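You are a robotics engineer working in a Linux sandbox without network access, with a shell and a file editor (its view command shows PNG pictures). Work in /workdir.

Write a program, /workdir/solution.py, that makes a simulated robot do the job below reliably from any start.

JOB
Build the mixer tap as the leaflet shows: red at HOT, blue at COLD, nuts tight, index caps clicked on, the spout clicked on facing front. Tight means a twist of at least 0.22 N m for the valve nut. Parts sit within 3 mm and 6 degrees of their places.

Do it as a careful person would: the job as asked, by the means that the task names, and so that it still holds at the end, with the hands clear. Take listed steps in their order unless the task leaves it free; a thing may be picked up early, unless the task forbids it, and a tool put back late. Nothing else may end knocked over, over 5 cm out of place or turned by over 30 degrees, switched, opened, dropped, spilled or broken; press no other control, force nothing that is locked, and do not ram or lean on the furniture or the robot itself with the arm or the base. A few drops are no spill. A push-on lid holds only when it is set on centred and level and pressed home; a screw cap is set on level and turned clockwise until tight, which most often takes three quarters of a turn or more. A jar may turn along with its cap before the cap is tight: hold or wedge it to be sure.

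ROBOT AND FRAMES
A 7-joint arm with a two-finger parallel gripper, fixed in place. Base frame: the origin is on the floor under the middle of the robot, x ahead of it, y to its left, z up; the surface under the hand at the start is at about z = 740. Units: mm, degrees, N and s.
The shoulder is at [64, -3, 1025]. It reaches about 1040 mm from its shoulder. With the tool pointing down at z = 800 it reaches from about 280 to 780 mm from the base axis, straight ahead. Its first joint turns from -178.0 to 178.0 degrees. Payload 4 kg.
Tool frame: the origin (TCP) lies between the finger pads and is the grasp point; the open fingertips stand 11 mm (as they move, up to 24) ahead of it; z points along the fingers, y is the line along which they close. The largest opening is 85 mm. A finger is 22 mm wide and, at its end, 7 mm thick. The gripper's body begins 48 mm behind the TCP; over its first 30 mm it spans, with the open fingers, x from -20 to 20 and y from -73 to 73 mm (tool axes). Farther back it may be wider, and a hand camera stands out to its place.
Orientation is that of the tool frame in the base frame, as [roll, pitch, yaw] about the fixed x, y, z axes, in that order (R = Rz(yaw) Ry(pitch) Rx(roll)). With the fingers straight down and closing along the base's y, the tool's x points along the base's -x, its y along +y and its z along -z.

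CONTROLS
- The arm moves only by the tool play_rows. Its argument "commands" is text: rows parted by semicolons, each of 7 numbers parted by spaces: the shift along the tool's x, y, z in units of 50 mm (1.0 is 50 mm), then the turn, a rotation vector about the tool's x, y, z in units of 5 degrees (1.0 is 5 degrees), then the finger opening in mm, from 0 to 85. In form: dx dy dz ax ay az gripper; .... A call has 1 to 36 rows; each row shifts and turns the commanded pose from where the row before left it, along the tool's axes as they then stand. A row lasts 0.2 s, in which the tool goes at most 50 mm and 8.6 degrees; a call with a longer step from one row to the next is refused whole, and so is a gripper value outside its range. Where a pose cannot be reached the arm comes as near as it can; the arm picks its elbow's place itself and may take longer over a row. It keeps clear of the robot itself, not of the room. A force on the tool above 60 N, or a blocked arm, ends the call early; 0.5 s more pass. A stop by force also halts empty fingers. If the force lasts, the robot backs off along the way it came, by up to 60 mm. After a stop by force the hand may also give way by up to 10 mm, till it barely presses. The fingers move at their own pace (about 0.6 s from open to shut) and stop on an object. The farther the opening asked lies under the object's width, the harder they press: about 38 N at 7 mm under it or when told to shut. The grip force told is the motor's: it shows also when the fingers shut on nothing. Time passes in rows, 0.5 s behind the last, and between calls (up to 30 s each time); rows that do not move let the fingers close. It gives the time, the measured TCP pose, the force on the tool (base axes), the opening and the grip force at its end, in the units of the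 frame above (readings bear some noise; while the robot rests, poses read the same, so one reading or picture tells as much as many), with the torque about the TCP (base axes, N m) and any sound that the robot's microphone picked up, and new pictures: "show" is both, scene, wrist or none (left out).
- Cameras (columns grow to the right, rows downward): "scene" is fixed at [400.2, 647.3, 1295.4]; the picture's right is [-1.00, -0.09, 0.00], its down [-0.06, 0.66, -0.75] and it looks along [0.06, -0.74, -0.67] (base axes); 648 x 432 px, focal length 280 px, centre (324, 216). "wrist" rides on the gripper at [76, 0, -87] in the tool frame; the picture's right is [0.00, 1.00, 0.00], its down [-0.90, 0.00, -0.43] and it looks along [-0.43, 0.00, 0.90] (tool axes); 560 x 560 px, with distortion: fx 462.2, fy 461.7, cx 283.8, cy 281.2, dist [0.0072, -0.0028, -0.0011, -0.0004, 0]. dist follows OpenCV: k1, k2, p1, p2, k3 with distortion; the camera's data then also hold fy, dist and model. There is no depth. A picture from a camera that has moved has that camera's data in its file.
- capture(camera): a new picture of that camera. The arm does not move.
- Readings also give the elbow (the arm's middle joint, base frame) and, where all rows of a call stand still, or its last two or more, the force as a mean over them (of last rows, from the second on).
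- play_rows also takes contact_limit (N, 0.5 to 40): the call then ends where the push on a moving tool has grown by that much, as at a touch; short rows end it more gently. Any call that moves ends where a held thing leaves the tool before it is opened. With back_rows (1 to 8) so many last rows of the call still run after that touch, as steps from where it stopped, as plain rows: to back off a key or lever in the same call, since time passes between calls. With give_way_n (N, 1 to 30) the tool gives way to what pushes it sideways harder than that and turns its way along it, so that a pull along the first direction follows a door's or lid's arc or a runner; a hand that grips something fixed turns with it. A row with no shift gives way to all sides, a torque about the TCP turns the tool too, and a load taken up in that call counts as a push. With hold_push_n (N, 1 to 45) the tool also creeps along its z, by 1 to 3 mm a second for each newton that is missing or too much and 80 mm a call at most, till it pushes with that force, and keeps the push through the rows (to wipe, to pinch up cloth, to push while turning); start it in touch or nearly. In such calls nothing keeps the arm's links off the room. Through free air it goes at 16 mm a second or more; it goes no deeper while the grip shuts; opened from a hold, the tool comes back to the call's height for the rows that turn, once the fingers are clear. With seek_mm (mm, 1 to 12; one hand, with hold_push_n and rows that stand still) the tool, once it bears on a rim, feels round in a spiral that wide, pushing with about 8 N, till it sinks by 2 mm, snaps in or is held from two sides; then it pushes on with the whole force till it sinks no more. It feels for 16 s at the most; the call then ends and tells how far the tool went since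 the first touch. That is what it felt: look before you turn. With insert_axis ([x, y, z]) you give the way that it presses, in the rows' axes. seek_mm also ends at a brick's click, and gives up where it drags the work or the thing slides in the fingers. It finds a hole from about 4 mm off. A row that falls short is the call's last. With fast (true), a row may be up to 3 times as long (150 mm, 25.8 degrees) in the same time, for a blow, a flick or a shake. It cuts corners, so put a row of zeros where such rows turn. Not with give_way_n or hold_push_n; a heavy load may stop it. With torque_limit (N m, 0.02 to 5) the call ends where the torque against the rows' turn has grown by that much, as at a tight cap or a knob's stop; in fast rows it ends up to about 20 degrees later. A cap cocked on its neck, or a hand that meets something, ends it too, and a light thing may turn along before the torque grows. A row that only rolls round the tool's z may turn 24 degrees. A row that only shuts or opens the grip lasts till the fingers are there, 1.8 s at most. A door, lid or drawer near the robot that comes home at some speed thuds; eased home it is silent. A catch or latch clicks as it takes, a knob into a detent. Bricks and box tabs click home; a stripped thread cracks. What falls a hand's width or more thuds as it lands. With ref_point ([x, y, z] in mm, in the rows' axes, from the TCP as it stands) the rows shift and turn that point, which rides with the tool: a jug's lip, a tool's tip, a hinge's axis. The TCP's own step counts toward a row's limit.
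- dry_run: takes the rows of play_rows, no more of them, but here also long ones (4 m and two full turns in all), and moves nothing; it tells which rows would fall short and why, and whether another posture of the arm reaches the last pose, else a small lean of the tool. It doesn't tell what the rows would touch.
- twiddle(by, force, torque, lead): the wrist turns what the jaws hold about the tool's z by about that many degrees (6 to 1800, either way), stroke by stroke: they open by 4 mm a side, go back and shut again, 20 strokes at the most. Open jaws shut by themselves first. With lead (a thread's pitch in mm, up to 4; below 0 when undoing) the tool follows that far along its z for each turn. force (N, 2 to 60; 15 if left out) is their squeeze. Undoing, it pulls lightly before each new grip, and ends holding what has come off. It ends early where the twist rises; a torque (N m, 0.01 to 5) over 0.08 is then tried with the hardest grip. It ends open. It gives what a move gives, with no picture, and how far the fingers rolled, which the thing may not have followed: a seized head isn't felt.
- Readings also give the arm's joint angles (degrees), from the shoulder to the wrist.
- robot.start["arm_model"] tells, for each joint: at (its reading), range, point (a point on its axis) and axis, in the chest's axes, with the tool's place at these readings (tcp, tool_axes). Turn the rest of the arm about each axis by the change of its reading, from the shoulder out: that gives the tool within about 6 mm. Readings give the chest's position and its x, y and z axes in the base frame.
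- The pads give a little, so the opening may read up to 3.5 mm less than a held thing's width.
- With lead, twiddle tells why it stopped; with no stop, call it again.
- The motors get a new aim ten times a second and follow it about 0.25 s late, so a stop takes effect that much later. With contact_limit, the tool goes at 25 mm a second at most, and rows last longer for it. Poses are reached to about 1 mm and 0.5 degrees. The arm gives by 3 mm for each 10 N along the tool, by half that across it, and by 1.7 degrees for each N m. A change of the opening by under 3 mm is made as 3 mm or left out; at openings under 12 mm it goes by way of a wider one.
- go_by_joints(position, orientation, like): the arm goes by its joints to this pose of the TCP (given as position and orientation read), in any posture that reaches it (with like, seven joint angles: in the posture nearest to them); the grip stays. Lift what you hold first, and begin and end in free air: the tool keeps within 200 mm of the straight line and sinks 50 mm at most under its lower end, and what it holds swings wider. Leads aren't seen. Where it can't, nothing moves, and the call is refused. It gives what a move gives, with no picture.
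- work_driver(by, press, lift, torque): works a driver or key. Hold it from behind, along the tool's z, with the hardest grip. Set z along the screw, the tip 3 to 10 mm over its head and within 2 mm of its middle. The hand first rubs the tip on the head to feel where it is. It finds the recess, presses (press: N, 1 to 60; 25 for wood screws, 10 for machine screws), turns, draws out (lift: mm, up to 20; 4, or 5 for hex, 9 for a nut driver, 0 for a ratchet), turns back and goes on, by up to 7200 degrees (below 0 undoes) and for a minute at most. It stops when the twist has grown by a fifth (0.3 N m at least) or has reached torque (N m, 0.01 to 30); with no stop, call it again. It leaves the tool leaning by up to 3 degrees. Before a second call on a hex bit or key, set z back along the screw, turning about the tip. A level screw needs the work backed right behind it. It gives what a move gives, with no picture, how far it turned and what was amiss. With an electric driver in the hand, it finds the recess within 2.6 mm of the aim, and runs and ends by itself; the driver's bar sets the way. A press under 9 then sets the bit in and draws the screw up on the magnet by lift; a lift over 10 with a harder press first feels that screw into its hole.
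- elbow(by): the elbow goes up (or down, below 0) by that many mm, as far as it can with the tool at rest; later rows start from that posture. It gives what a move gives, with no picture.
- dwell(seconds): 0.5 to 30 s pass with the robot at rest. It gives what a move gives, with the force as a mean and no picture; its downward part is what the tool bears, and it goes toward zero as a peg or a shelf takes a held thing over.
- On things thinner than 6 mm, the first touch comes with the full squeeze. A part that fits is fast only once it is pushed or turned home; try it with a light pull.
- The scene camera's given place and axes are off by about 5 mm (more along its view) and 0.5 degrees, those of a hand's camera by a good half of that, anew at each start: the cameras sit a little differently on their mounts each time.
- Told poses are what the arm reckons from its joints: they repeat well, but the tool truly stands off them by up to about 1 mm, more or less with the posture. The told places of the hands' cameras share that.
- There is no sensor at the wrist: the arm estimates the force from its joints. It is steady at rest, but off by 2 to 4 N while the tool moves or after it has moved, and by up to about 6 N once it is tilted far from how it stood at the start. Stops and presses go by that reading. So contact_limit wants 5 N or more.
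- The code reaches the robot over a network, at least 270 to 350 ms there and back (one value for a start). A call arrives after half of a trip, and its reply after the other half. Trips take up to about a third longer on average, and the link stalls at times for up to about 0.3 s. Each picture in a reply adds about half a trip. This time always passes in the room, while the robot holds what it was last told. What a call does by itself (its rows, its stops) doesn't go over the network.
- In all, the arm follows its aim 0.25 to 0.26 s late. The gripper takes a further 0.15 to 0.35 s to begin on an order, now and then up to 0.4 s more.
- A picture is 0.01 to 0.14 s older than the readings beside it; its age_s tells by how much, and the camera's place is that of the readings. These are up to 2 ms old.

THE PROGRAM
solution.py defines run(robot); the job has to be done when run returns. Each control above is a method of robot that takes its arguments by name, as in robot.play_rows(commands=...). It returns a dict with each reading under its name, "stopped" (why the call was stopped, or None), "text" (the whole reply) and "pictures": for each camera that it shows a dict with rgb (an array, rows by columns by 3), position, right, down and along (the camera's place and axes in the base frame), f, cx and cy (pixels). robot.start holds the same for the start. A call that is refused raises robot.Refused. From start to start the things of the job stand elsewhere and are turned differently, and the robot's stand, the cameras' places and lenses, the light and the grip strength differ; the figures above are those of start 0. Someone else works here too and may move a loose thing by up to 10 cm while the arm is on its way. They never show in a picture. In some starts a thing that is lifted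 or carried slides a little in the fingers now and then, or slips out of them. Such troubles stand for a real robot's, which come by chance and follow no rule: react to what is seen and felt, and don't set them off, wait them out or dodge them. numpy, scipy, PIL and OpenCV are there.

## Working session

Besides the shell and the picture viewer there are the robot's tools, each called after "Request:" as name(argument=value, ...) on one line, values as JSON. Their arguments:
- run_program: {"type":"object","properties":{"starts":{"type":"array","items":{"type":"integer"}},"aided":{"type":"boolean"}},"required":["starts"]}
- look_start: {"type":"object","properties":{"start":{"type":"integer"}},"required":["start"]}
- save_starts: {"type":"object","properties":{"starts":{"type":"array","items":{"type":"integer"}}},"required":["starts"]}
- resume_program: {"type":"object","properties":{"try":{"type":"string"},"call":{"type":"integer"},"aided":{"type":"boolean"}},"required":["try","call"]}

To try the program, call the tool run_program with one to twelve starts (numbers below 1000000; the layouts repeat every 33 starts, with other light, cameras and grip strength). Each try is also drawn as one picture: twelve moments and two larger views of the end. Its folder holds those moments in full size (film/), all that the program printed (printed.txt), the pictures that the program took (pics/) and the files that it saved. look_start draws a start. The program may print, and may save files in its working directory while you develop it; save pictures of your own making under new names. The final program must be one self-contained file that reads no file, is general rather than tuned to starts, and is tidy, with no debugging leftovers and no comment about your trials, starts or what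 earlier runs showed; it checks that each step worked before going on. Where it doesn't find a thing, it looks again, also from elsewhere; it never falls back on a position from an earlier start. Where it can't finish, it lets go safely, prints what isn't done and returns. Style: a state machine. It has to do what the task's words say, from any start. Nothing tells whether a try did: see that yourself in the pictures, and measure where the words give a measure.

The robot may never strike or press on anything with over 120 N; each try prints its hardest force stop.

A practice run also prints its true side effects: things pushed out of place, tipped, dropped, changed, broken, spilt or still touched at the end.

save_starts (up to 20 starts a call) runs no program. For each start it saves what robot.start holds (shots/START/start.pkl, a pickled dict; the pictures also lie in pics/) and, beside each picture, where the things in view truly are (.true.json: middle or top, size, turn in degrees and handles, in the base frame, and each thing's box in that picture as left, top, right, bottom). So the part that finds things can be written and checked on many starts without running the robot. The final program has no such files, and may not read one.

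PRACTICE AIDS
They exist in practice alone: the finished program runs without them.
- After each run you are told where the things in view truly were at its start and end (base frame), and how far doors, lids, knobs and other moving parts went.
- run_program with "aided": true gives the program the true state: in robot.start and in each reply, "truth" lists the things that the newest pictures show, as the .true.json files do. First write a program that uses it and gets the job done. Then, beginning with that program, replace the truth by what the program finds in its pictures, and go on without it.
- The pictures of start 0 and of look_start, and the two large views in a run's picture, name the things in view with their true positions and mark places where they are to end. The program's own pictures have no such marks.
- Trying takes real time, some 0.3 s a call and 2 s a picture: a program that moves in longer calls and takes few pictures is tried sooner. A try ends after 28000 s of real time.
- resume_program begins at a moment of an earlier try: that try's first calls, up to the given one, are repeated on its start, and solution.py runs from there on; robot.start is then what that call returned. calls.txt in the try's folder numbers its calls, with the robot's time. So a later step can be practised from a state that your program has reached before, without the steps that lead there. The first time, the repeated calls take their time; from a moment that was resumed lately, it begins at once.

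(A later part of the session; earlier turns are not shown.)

View /workdir/view/sheet_scene_0.png

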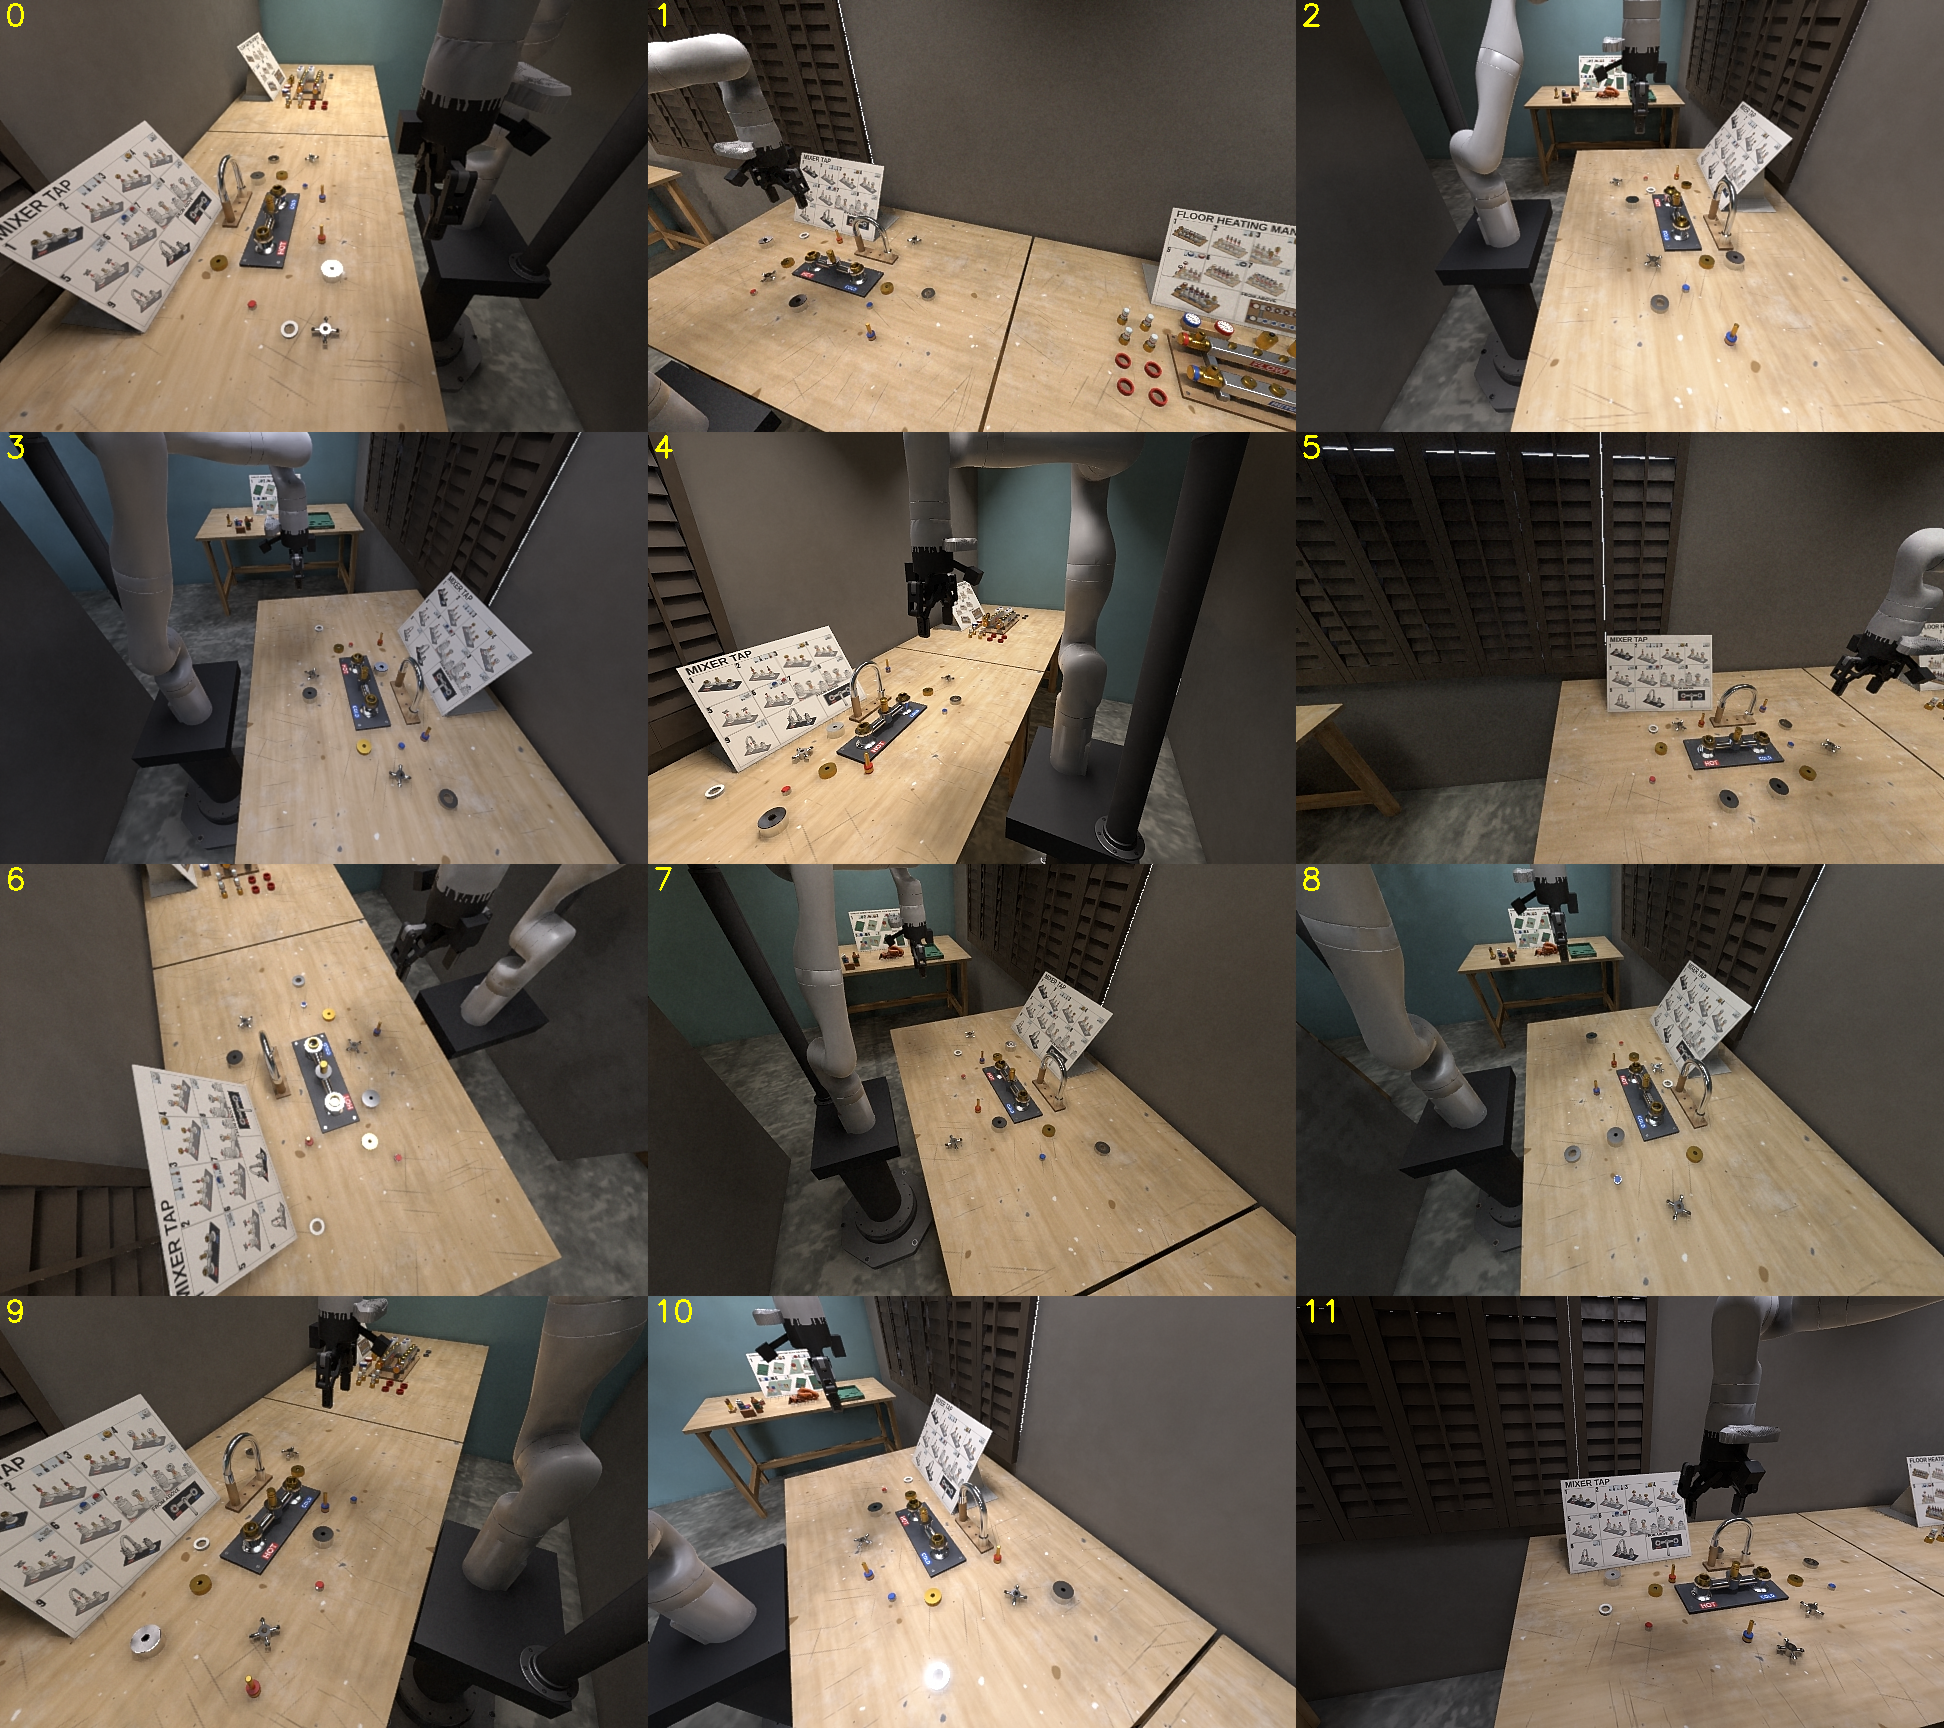

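View /workdir/view/sheet_wrist_0.png

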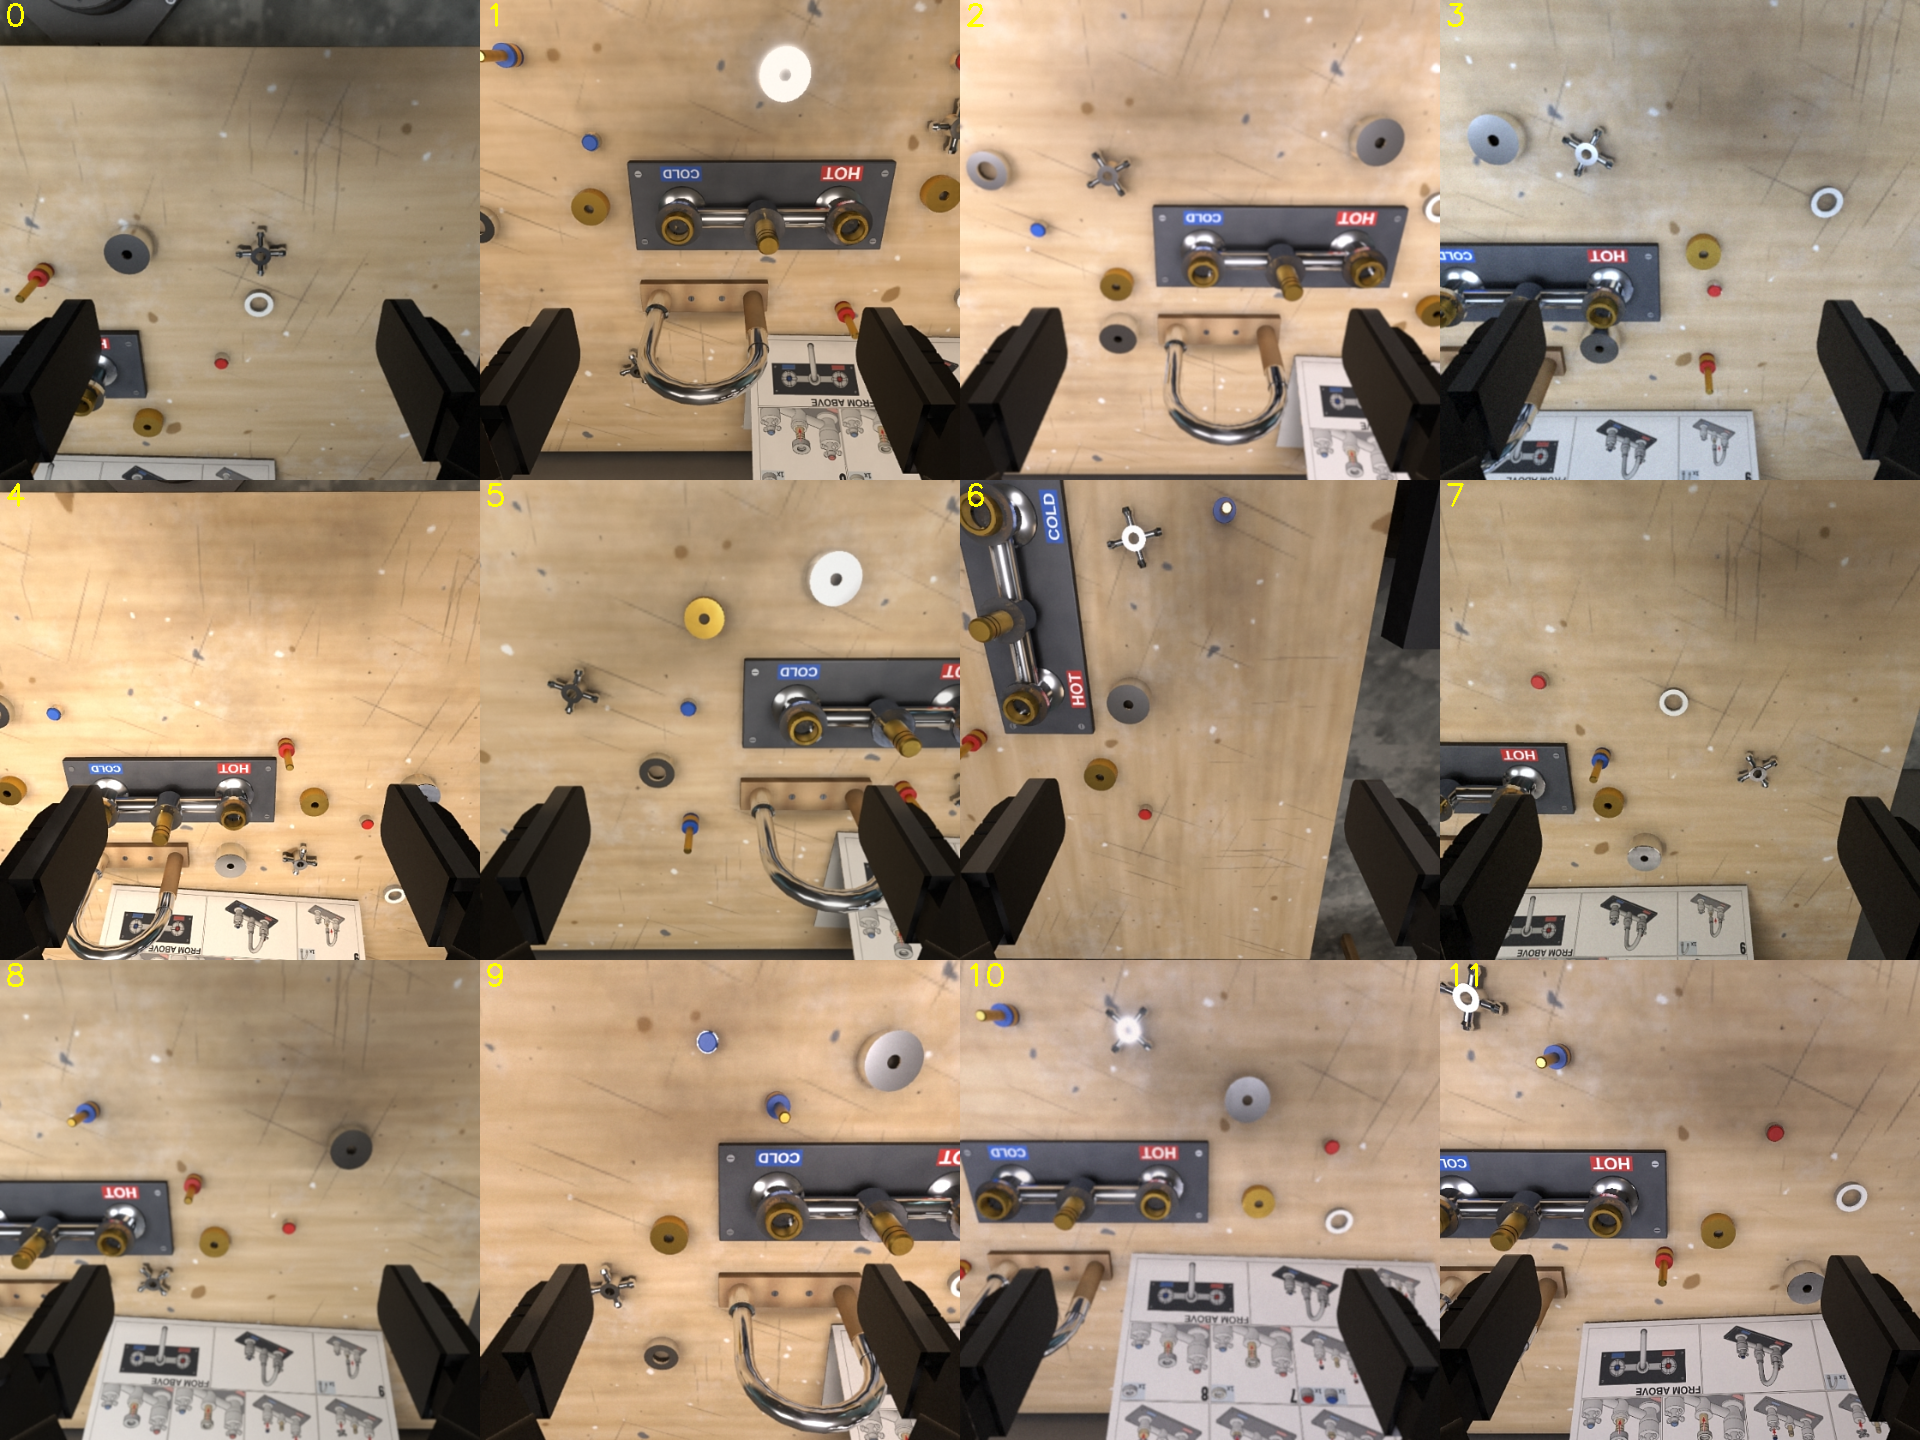

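```bash
cd /workdir; python3 -c "
import pickle,json
for i in range(35):
    T={}
    for c in ['scene','wrist']:
        for t in json.load(open(f'shots/{i}/pics/000_{c}.true.json'))['things']:
            T[(t['name'],tuple(t['centre']))]=t
    print(i,len(T),' '.join('%s(%d,%d%s)'%(''.join(w[0] for w in k[0].split()),k[1][0],k[1][1],',y%d'%t['yaw'] if 'spout' in k[0] and 'neck' in k[0] else '') for k,t in sorted(T.items())))
    if i==0: S={k[0]:set() for k in T}
    for k,t in T.items(): S.setdefault(k[0],set()).add((tuple(t['size']),tuple(t['foot_top_z']),t['tilt']))
for k in S: print(k,S[k])
"
```

```text
0 13 br(502,372) bic(534,-125) bv(471,-58) ch(429,372) ch(531,-302) ric(592,324) rv(458,119) sc(677,-292) sns(725,4,y-180) vn(625,-183) vn(706,217) vs(424,226) vs(702,-152)
1 13 br(679,302) bic(473,-167) bv(388,-235) ch(458,226) ch(793,-145) ric(394,218) rv(698,138) sc(571,-317) sns(675,-46,y180) vn(534,228) vn(549,-179) vs(405,38) vs(591,397)
2 12 br(546,258) bic(575,-217) bv(638,-352) ch(413,317) ch(506,-126) rv(666,354) sc(503,-260) sns(725,4,y180) vn(652,-130) vn(692,287) vs(467,164) vs(726,-132)
3 13 br(493,359) bic(663,-195) bv(738,-179) ch(436,100) ch(629,-274) ric(607,238) rv(725,232) sc(729,-341) sns(725,-46,y180) vn(554,223) vn(556,-185) vs(421,10) vs(686,91)
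4 13 br(815,429) bic(474,-76) bv(868,-263) ch(576,-289) ch(731,262) ric(659,361) rv(526,232) sc(472,-154) sns(725,4,y180) vn(598,-167) vn(620,277) vs(600,427) vs(729,152)
5 13 br(666,311) bic(552,-143) bv(719,-147) ch(530,-270) ch(666,214) ric(475,356) rv(669,129) sc(638,-185) sns(675,4,y-180) vn(450,-122) vn(578,304) vs(391,164) vs(411,6)
6 13 br(474,-688) bic(-155,-525) bv(24,-339) ch(-146,-723) ch(48,-428) ric(394,-438) rv(279,-645) sc(-255,-513) sns(54,-675,y90) vn(-88,-461) vn(331,-493) vs(-25,-779) vs(223,-446)
7 13 br(484,260) bic(567,-323) bv(562,165) ch(331,-188) ch(579,370) ric(457,100) rv(450,-84) sc(755,-359) sns(725,-96,y180) vn(636,-246) vn(636,169) vs(492,-172) vs(722,217)
8 13 br(703,-43) bic(446,-311) bv(454,-14) ch(560,-407) ch(697,39) ric(612,229) rv(547,104) sc(348,-214) sns(725,-146,y180) vn(635,128) vn(661,-303) vs(471,-199) vs(497,296)
9 13 br(666,208) bic(401,-89) bv(456,-24) ch(415,323) ch(665,-205) ric(368,190) rv(380,408) sc(776,-155) sns(675,4,y180) vn(591,295) vn(599,-134) vs(417,72) vs(592,426)
10 13 br(604,342) bic(392,-133) bv(359,-42) ch(373,85) ch(651,-287) ric(501,317) rv(678,-173) sc(418,-342) sns(675,-46,y180) vn(477,-185) vn(575,234) vs(443,212) vs(753,-340)
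11 13 br(601,434) bic(563,-240) bv(447,116) ch(397,43) ch(494,-104) ric(524,337) rv(683,215) sc(677,-271) sns(725,4,y180) vn(608,-154) vn(646,281) vs(718,394) vs(789,14)
12 13 br(415,75) bic(424,-195) bv(424,20) ch(388,363) ch(738,-215) ric(380,184) rv(569,397) sc(475,-328) sns(675,-46,y180) vn(424,-121) vn(549,221) vs(320,-64) vs(601,301)
13 12 br(769,150) bic(619,-436) bv(435,-377) ch(688,-535) ch(761,54) rv(697,-103) sc(786,-572) sns(725,-296,y180) vn(519,-463) vn(622,-14) vs(452,-236) vs(497,-24)
14 13 br(620,248) bic(583,-368) bv(495,-109) ch(475,-276) ch(513,100) ric(431,72) rv(730,-13) sc(660,-355) sns(725,-146,y180) vn(594,-280) vn(713,168) vs(461,236) vs(547,-490)
15 13 br(767,39) bic(658,-321) bv(505,-45) ch(592,-370) ch(603,296) ric(583,178) rv(678,310) sc(912,-224) sns(775,-96,y-180) vn(649,167) vn(689,-256) vs(486,-156) vs(790,146)
16 13 br(749,153) bic(580,-158) bv(864,-112) ch(472,128) ch(714,340) ric(474,231) rv(517,289) sc(717,-308) sns(725,4,y-180) vn(493,-171) vn(600,303) vs(417,-86) vs(728,250)
17 13 br(712,44) bic(506,-240) bv(650,-365) ch(418,-352) ch(556,319) ric(568,167) rv(481,-88) sc(439,-212) sns(725,-96,y180) vn(662,169) vn(678,-244) vs(441,-25) vs(827,-99)
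18 13 br(759,349) bic(523,-300) bv(457,37) ch(660,-345) ch(663,278) ric(454,174) rv(568,157) sc(439,-298) sns(725,-96,y-180) vn(632,-256) vn(725,171) vs(716,87) vs(808,-307)
19 13 br(444,61) bic(517,-173) bv(669,-250) ch(380,-213) ch(424,339) ric(513,330) rv(653,303) sc(828,8) sns(675,4,y180) vn(652,-130) vn(670,205) vs(652,137) vs(843,-95)
20 12 br(463,309) bic(667,-9) bv(804,-28) ch(434,506) ch(650,-163) rv(467,111) sc(489,-4) sns(725,104,y180) vn(620,441) vn(646,-73) vs(426,-97) vs(702,397)
21 13 br(632,309) bic(546,-206) bv(424,-133) ch(449,105) ch(548,-304) ric(515,345) rv(728,300) sc(698,-295) sns(725,4,y180) vn(490,240) vn(605,-129) vs(705,226) vs(813,5)
22 13 br(688,321) bic(448,-247) bv(555,-335) ch(474,-123) ch(719,89) ric(522,248) rv(434,25) sc(817,-142) sns(725,-46,y180) vn(579,225) vn(601,-173) vs(701,226) vs(705,-257)
23 13 br(489,152) bic(439,-62) bv(712,-234) ch(697,224) ch(842,-159) ric(579,363) rv(479,12) sc(618,-242) sns(725,4,y180) vn(489,-130) vn(644,305) vs(470,285) vs(831,-30)
24 13 br(677,84) bic(587,-316) bv(741,23) ch(543,-422) ch(676,164) ric(423,160) rv(573,348) sc(647,-336) sns(725,-96,y180) vn(511,-210) vn(599,173) vs(442,249) vs(767,-308)
25 13 br(753,84) bic(524,-111) bv(494,-197) ch(589,-325) ch(613,372) ric(496,198) rv(669,307) sc(910,-93) sns(775,-46,y-180) vn(689,222) vn(714,-206) vs(508,327) vs(796,-286)
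26 13 br(766,7) bic(595,-323) bv(493,-349) ch(571,-450) ch(648,298) ric(503,70) rv(701,115) sc(809,-286) sns(725,-146,y-180) vn(499,145) vn(679,-289) vs(354,83) vs(487,-92)
27 13 br(696,84) bic(666,-282) bv(470,-298) ch(485,95) ch(907,-246) ric(608,234) rv(627,337) sc(491,-166) sns(725,-46,y180) vn(516,202) vn(632,-207) vs(391,115) vs(843,26)
28 12 br(718,177) bic(530,-127) bv(736,-172) ch(699,464) ch(851,-189) rv(483,-50) sc(566,-259) sns(725,4,y180) vn(627,308) vn(667,-140) vs(471,85) vs(829,-82)
29 13 br(673,447) bic(504,-105) bv(792,-189) ch(420,109) ch(743,-264) ric(636,279) rv(505,-19) sc(518,-264) sns(725,4,y180) vn(500,294) vn(606,-166) vs(652,356) vs(708,-158)
30 13 br(713,193) bic(485,-180) bv(880,-55) ch(363,-47) ch(642,361) ric(548,358) rv(504,438) sc(672,-310) sns(725,4,y180) vn(481,202) vn(716,-136) vs(471,120) vs(488,-44)
31 13 br(474,143) bic(629,-307) bv(789,-184) ch(695,351) ch(780,-282) ric(457,211) rv(436,-3) sc(557,-436) sns(725,-96,y-180) vn(481,-211) vn(732,188) vs(362,97) vs(647,-431)
32 13 br(305,-656) bic(-191,-447) bv(167,-443) ch(-262,-401) ch(224,-357) ric(367,-530) rv(106,-684) sc(10,-459) sns(4,-675,y90) vn(-168,-647) vn(297,-589) vs(-76,-448) vs(214,-671)
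33 12 br(502,372) bic(534,-125) bv(471,-58) ch(429,372) ch(531,-302) rv(458,119) sc(677,-292) sns(725,4,y-180) vn(625,-183) vn(706,217) vs(424,226) vs(702,-152)
34 13 br(679,302) bic(473,-167) bv(388,-235) ch(458,226) ch(793,-145) ric(394,218) rv(698,138) sc(571,-317) sns(675,-46,y180) vn(534,228) vn(549,-179) vs(405,38) vs(591,397)
red valve {((22.0, 22.0, 62.0), (740.0, 802.0), 0)}
valve shroud {((50.0, 50.0, 26.0), (740.0, 766.0), 0)}
cross handle {((58.0, 58.0, 21.0), (740.0, 761.0), 0)}
blue valve {((22.0, 22.0, 62.0), (740.0, 802.0), 0)}
bearing ring {((35.0, 35.0, 9.0), (740.0, 749.0), 0)}
spout collar {((44.0, 44.0, 14.0), (740.0, 754.0), 0)}
valve nut {((41.0, 41.0, 16.0), (740.0, 756.0), 0)}
red index cap {((19.0, 19.0, 14.0), (740.0, 754.0), 0)}
blue index cap {((19.0, 19.0, 14.0), (740.0, 754.0), 0)}
swan neck spout {((29.0, 147.0, 172.0), (752.0, 924.0), 0)}
```

```bash
cd /workdir; cat > dev/lib0.py <<'E'
import numpy as np, cv2, pickle, json
from scipy.spatial.transform import Rotation as Rot
def R_of(o): return Rot.from_euler('xyz',o,degrees=True).as_matrix()
def down(yaw=0,pitch=0):
    # yaw 0: camera behind (towards the robot), looking ahead
    return Rot.from_euler('z',yaw,degrees=True).as_matrix()@Rot.from_euler('y',-pitch,degrees=True).as_matrix()@np.diag([-1.,1,-1])
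CAM=np.array([76,0,-87.]); ALONG=np.array([-0.43,0,0.903])
class Arm:
    def __init__(s,robot):
        s.r=robot; s.last=robot.start; s.g=85; s.n=0
    @property
    def p(s): return np.array(s.last['position'],float)
    @property
    def R(s): return R_of(s.last['orientation'])
    def rows(s,p0,R0,p1,R1,g,step=40,astep=8):
        rv=Rot.from_matrix(R0.T@R1).as_rotvec()
        n=int(max(1,np.ceil(np.linalg.norm(p1-p0)/step),np.ceil(np.degrees(np.linalg.norm(rv))/astep)))
        out=[];R=R0
        for i in range(n):
            d=R.T@(p1-p0)/n/50
            out.append(list(d)+list(np.degrees(rv)/n/5)+[g])
            R=R@Rot.from_rotvec(rv/n).as_matrix()
        return out
    def play(s,rows,**k):
        for i in range(0,len(rows),36):
            kk=dict(k)
            if i+36<len(rows): kk.pop('show',None)
            s.last=s.r.play_rows(commands='; '.join(' '.join('%.5f'%v for v in r) for r in rows[i:i+36]),**kk)
            if s.last['stopped']: print('STOP',s.last['stopped']); break
        return s.last
    def go(s,p,R=None,g=None,step=40,**k):
        if g is not None: s.g=g
        R=s.R if R is None else R
        r=s.play(s.rows(s.p,s.R,np.array(p,float),R,s.g,step),**k)
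        print('go',np.round(p,1),'->',r['position'],r['orientation'],'F',r['ft_force'],'gap',r['finger_gap'],'t',r['time'],r['joint angles'])
        return r
    def look(s,target,dist,R,name=None):
        cam=np.array(target)-dist*(R@ALONG)
        s.go(cam-R@CAM,R)
        return s.snap(name)
    def snap(s,name=None,cam='wrist'):
        r=s.r.capture(camera=cam); pic=r['pictures'][cam]
        s.n+=1
        pickle.dump({'pic':pic,'p':s.p,'R':s.R,'truth':r.get('truth')},open('%s.pkl'%(name or 'shot%03d'%s.n),'wb'))
        return pic
E
cat dev/lib0.py > solution.py; cat >> solution.py <<'E'
def run(robot):
    a=Arm(robot)
    print(robot.start.get('truth'))
    a.go([450,250,1080],down(0,20))
    print(a.last['text'])
    a.look([850,230,870],400,down(0,35))
    for z,x in ((915,880),(820,835)):
        for y in (340,240,140):
            a.look([x,y,z],220,down(0,35))
    print(a.last['text'])
E
```

```text
(no output)
```

Request:
run_program(starts=[0], aided=true)

```text
start 0: the program ran to its end; ended at 18 s after 15 calls; force stops 0; side effects: none; picture: runs/004_start0/film.png
truly, at the start (base frame, mm): red valve middle [458.0, 119.0, 771.0], turned -128.0 degrees; valve shroud middle [424.0, 226.0, 753.0], turned 11.0 degrees; cross handle middle [429.0, 372.0, 750.0], turned 91.0 degrees; blue valve middle [471.0, -58.0, 771.0], turned -66.0 degrees; valve shroud middle [702.0, -152.0, 753.0], turned 119.0 degrees; cross handle middle [531.0, -302.0, 750.0], turned -68.0 degrees; bearing ring middle [502.0, 372.0, 744.0], turned 25.0 degrees; spout collar middle [677.0, -292.0, 747.0], turned 158.0 degrees; valve nut middle [706.0, 217.0, 748.0], turned -81.0 degrees; red index cap middle [592.0, 324.0, 747.0], turned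 133.0 degrees; valve nut middle [625.0, -183.0, 748.0], turned -113.0 degrees; blue index cap middle [534.0, -125.0, 747.0], turned -47.0 degrees; swan neck spout middle [725.0, 4.0, 838.0], turned -180.0 degrees
truly, at the end (base frame, mm): red valve middle [458.0, 119.0, 771.0], turned -128.0 degrees; valve shroud middle [424.0, 226.0, 753.0], turned 11.0 degrees; cross handle middle [429.0, 372.0, 750.0], turned 91.0 degrees; blue valve middle [471.0, -58.0, 771.0], turned -66.0 degrees; valve shroud middle [702.0, -152.0, 753.0], turned 119.0 degrees; cross handle middle [531.0, -302.0, 750.0], turned -68.0 degrees; bearing ring middle [502.0, 372.0, 744.0], turned 25.0 degrees; spout collar middle [677.0, -292.0, 747.0], turned 158.0 degrees; valve nut middle [706.0, 217.0, 748.0], turned -81.0 degrees; red index cap middle [592.0, 324.0, 747.0], turned 133.0 degrees; valve nut middle [625.0, -183.0, 748.0], turned -113.0 degrees; blue index cap middle [534.0, -125.0, 747.0], turned -47.0 degrees; swan neck spout middle [725.0, 4.0, 838.0], turned -180.0 degrees; leaflet middle [880.0, 187.0, 873.0], turned -93.0 degrees
tilt': 0, 'foot_top_z': [740.0, 754.0]}, {'name': 'valve nut', 'centre': [625.0, -183.0, 748.0], 'size': [41.0, 41.0, 16.0], 'yaw': -113.0, 'tilt': 0, 'foot_top_z': [740.0, 756.0]}, {'name': 'blue index cap', 'centre': [534.0, -125.0, 747.0], 'size': [19.0, 19.0, 14.0], 'yaw': -47.0, 'tilt': 0, 'foot_top_z': [740.0, 754.0]}, {'name': 'swan neck spout', 'centre': [725.0, 4.0, 838.0], 'size': [29.0, 147.0, 172.0], 'yaw': -180.0, 'tilt': 0, 'foot_top_z': [752.0, 924.0]}]
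go [ 450  250 1080] -> [450.2, 250.1, 1080.4] [179.9, 20.0, 179.8] F [0.1, -1.7, -0.3] gap 85.0 t 1.7 [45.2, 9.7, 5.0, 92.8, 13.5, 62.7, 134.7]
time: 1.7
position: [450.2, 250.1, 1080.4]
orientation: [179.9, 20.0, 179.8]
ft_force: [0.1, -1.7, -0.3]
wrist_torque: [0.24, -0.13, 0.01]
finger_gap: 85.0
grasp_force: 0.2
joint angles: [45.2, 9.7, 5.0, 92.8, 13.5, 62.7, 134.7]
elbow: [114.0, 46.9, 1438.9]
joints allow a turn about the tool's z of: [360.0, -40.0]
chest position: [0.1, -0.2, 1024.9]
chest axes: [[1.0, 0.0, 0.0], [0.0, 1.0, 0.0], [0.0, 0.0, 1.0]]
go [ 614.1  230.  1039.5] -> [613.7, 230.1, 1039.1] [-180.0, 34.8, 179.9] F [0.7, -0.7, -1.4] gap 85.0 t 3.5 [39.2, 21.2, 11.2, 92.2, 20.7, 38.0, 136.9]
go [800.7 340.  995.8] -> [800.5, 340.8, 996.9] [-179.9, 35.1, -179.7] F [0.3, -0.9, -0.1] gap 85.0 t 6.0 [33.0, 54.7, 6.5, 38.4, 14.1, 57.0, 145.0]
go [800.7 240.  995.8] -> [799.9, 241.0, 996.5] [180.0, 35.3, -179.7] F [0.7, -0.9, -1.1] gap 85.0 t 8.0 [25.5, 46.0, 5.7, 56.4, 12.1, 45.3, 151.6]
go [800.7 140.  995.8] -> [801.2, 140.0, 994.3] [-179.8, 34.8, 179.9] F [1.3, -0.3, 0.4] gap 85.0 t 10.7 [14.6, 41.9, 1.3, 64.7, 11.3, 40.1, 159.5]
go [755.7 340.  900.8] -> [755.9, 338.3, 902.0] [-180.0, 34.9, 179.8] F [0.4, -0.7, -1.0] gap 85.0 t 14.0 [38.0, 52.2, 11.2, 61.9, 15.9, 37.7, 136.2]
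go [755.7 240.  900.8] -> [755.5, 240.9, 900.7] [179.9, 35.2, -179.7] F [0.2, -0.2, -0.5] gap 85.0 t 15.8 [29.8, 45.9, 9.7, 75.9, 15.3, 27.1, 143.6]
go [755.7 140.  900.8] -> [754.8, 140.2, 900.4] [179.5, 35.0, 179.7] F [-1.1, 0.0, 0.4] gap 85.0 t 17.8 [16.8, 41.8, 3.5, 84.2, 16.6, 20.7, 151.1]
time: 17.8
position: [754.8, 140.2, 900.4]
orientation: [179.5, 35.0, 179.7]
ft_force: [-1.1, 0.0, 0.4]
wrist_torque: [0.04, 0.02, -0.08]
finger_gap: 85.0
grasp_force: 0.0
joint angles: [16.8, 41.8, 3.5, 84.2, 16.6, 20.7, 151.1]
elbow: [330.0, 76.0, 1338.0]
joints allow a turn about the tool's z of: [360.0, -60.0]
chest position: [0.1, -0.1, 1024.9]
chest axes: [[1.0, 0.0, 0.0], [0.0, 1.0, -0.0001], [0.0, 0.0001, 1.0]]
```

```bash
cd /workdir; ls runs/004_start0 runs/004_start0/pics; cat runs/004_start0/calls.txt | cut -c1-200 | head; python3 -c "
import cv2,glob,numpy as np
f=sorted(glob.glob('runs/004_start0/pics/*wrist.png'))
print(f)
ims=[cv2.rotate(cv2.imread(x),cv2.ROTATE_180) for x in f]
ims=ims[-7:]
cv2.imwrite('view/leaf0.png',cv2.resize(ims[0],None,fx=2,fy=2,interpolation=cv2.INTER_CUBIC))
cv2.imwrite('view/leaf1.png',np.vstack([np.hstack(ims[1:4]),np.hstack(ims[4:7])]))
"
```

```text
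runs/004_start0:
calls.txt
film
film.png
pics
printed.txt
shot001.pkl
shot002.pkl
shot003.pkl
shot004.pkl
shot005.pkl
shot006.pkl
shot007.pkl
solution.py

runs/004_start0/pics:
000_scene.json
000_scene.png
000_wrist.json
000_wrist.png
003_wrist.json
003_wrist.png
006_wrist.json
006_wrist.png
008_wrist.json
008_wrist.png
010_wrist.json
010_wrist.png
013_wrist.json
013_wrist.png
015_wrist.json
015_wrist.png
018_wrist.json
018_wrist.png
1 1.7 s play_rows
2 3.5 s play_rows
3 3.9 s capture
4 6.0 s play_rows
5 6.4 s capture
6 8.0 s play_rows
7 8.3 s capture
8 10.7 s play_rows
9 11.1 s capture
10 14.0 s play_rows
['runs/004_start0/pics/000_wrist.png', 'runs/004_start0/pics/003_wrist.png', 'runs/004_start0/pics/006_wrist.png', 'runs/004_start0/pics/008_wrist.png', 'runs/004_start0/pics/010_wrist.png', 'runs/004_start0/pics/013_wrist.png', 'runs/004_start0/pics/015_wrist.png', 'runs/004_start0/pics/018_wrist.png']
```

View /workdir/view/leaf0.png

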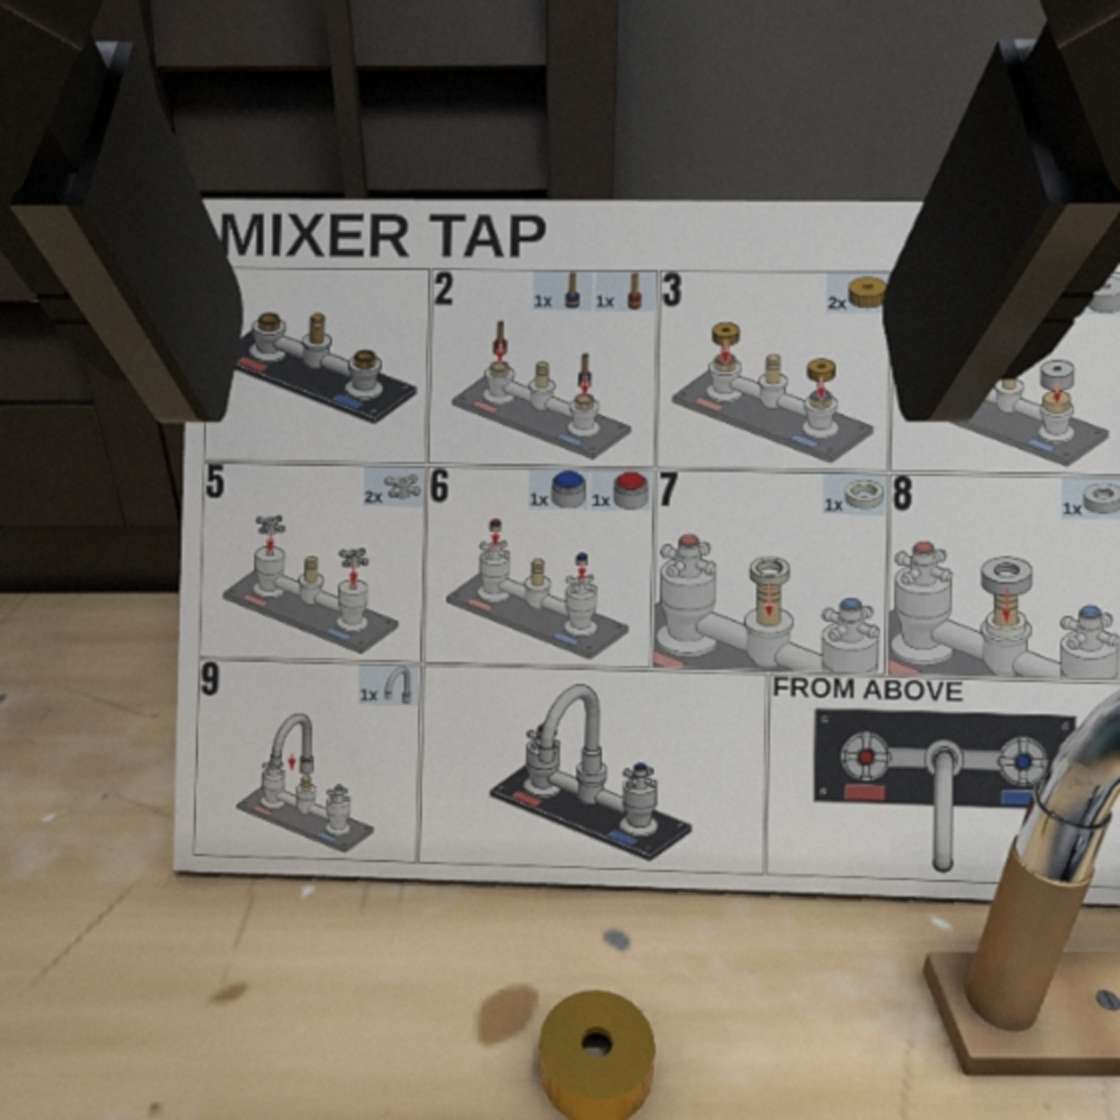

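View /workdir/view/leaf1.png

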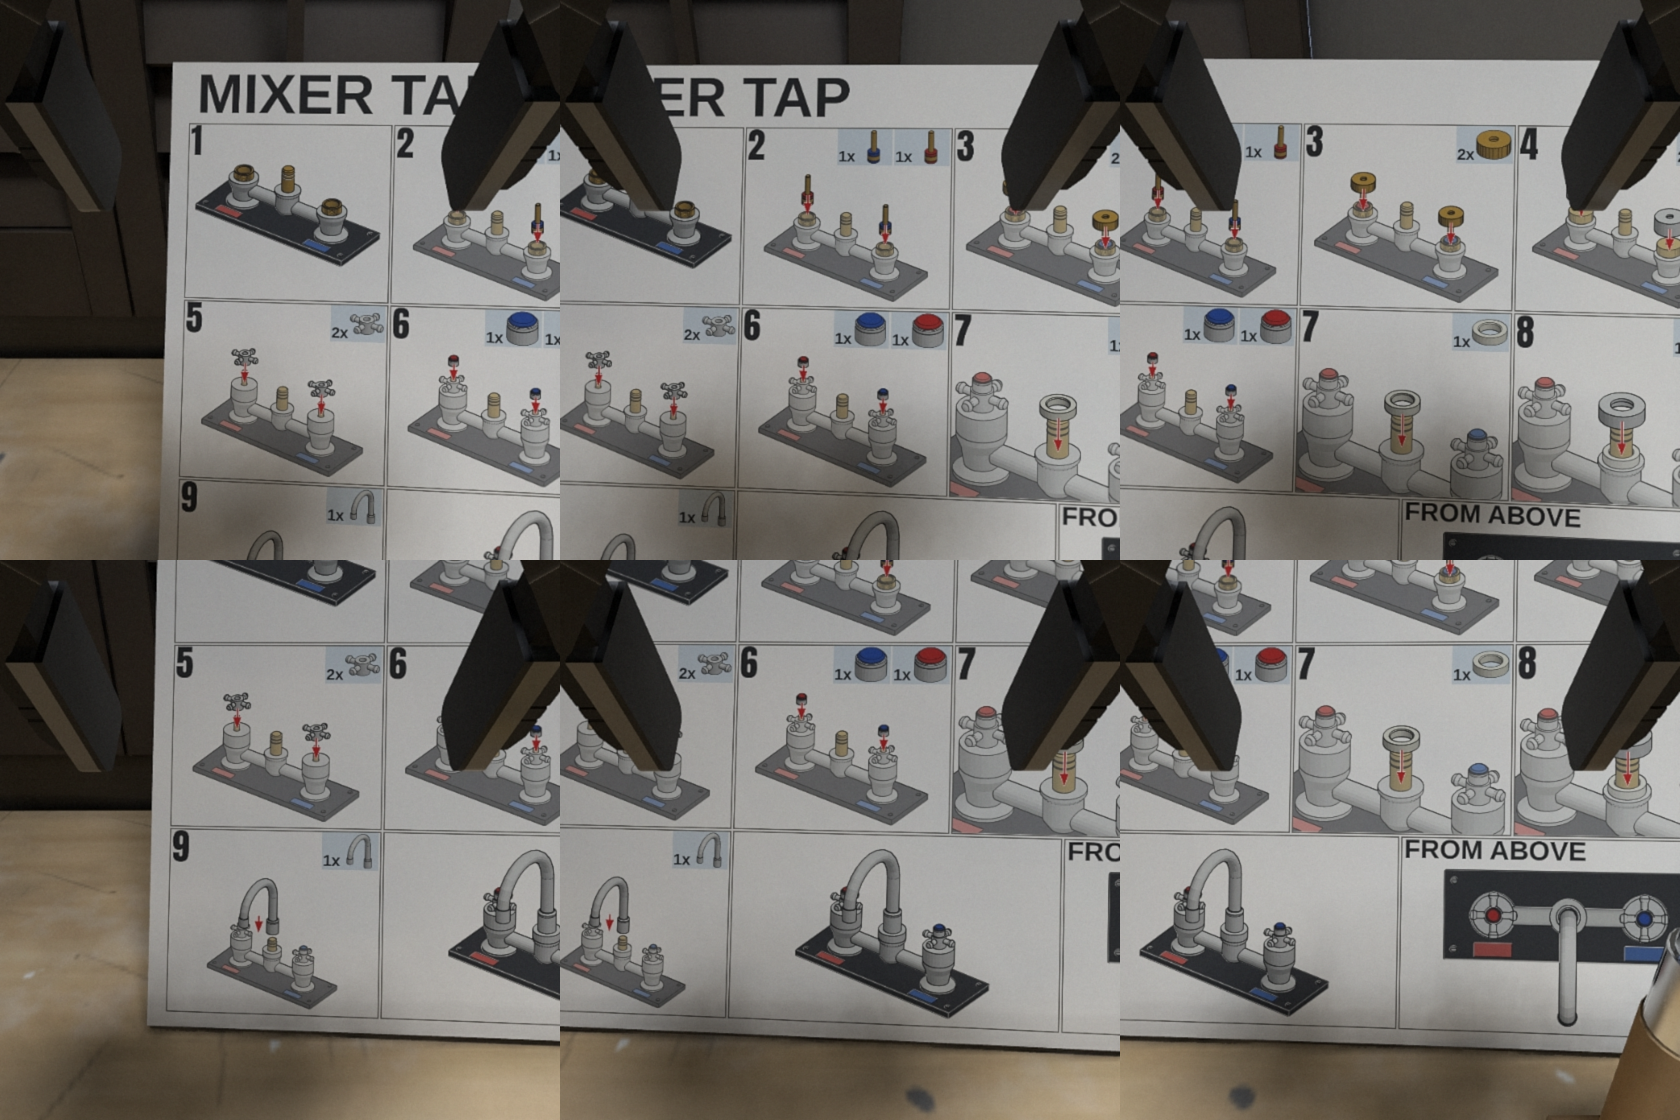

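```bash
cd /workdir; cat dev/lib0.py > solution.py; cat >> solution.py <<'E'
def run(robot):
    a=Arm(robot)
    a.go([450,200,1000],down(0,0))
    # parts, oblique and from above
    for n,t in (('handle',[429,372,750]),('ring',[502,372,745]),('shroud',[424,226,755]),('cap',[592,324,747]),('valve',[458,119,775]),('nut',[706,217,750]),('collar',[677,-292,748])):
        if n=='collar': a.go([500,0,1000],down(0,0)); 
        a.go([t[0],t[1],900],down(0,0))
        a.look(t,150 if n!='valve' else 165,down(0,10),n+'_obl')
        a.go([t[0],t[1],900],down(0,-25.4))
        a.look(t,170 if n!='valve' else 190,down(0,-25.4),n+'_top')
        a.go([t[0],t[1],900],down(0,0))
    a.go([550,0,1000],down(0,0))
    a.look([625,-20,790],250,down(0,0),'body_a')
    a.look([625,125,800],170,down(0,0),'body_hot')
    a.look([625,25,800],170,down(0,0),'body_mid')
    a.look([625,-75,800],170,down(0,0),'body_cold')
    a.look([625,125,800],190,down(0,35),'side_hot')
    a.look([625,25,800],190,down(0,35),'side_mid')
    a.look([725,4,840],300,down(0,35),'side_spout')
    a.go([550,0,1050],down(0,0))
    a.look([625,125,800],260,down(0,-25.4),'top_hot')
    a.look([625,25,800],300,down(0,-25.4),'top_mid')
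E
```

```text
(no output)
```

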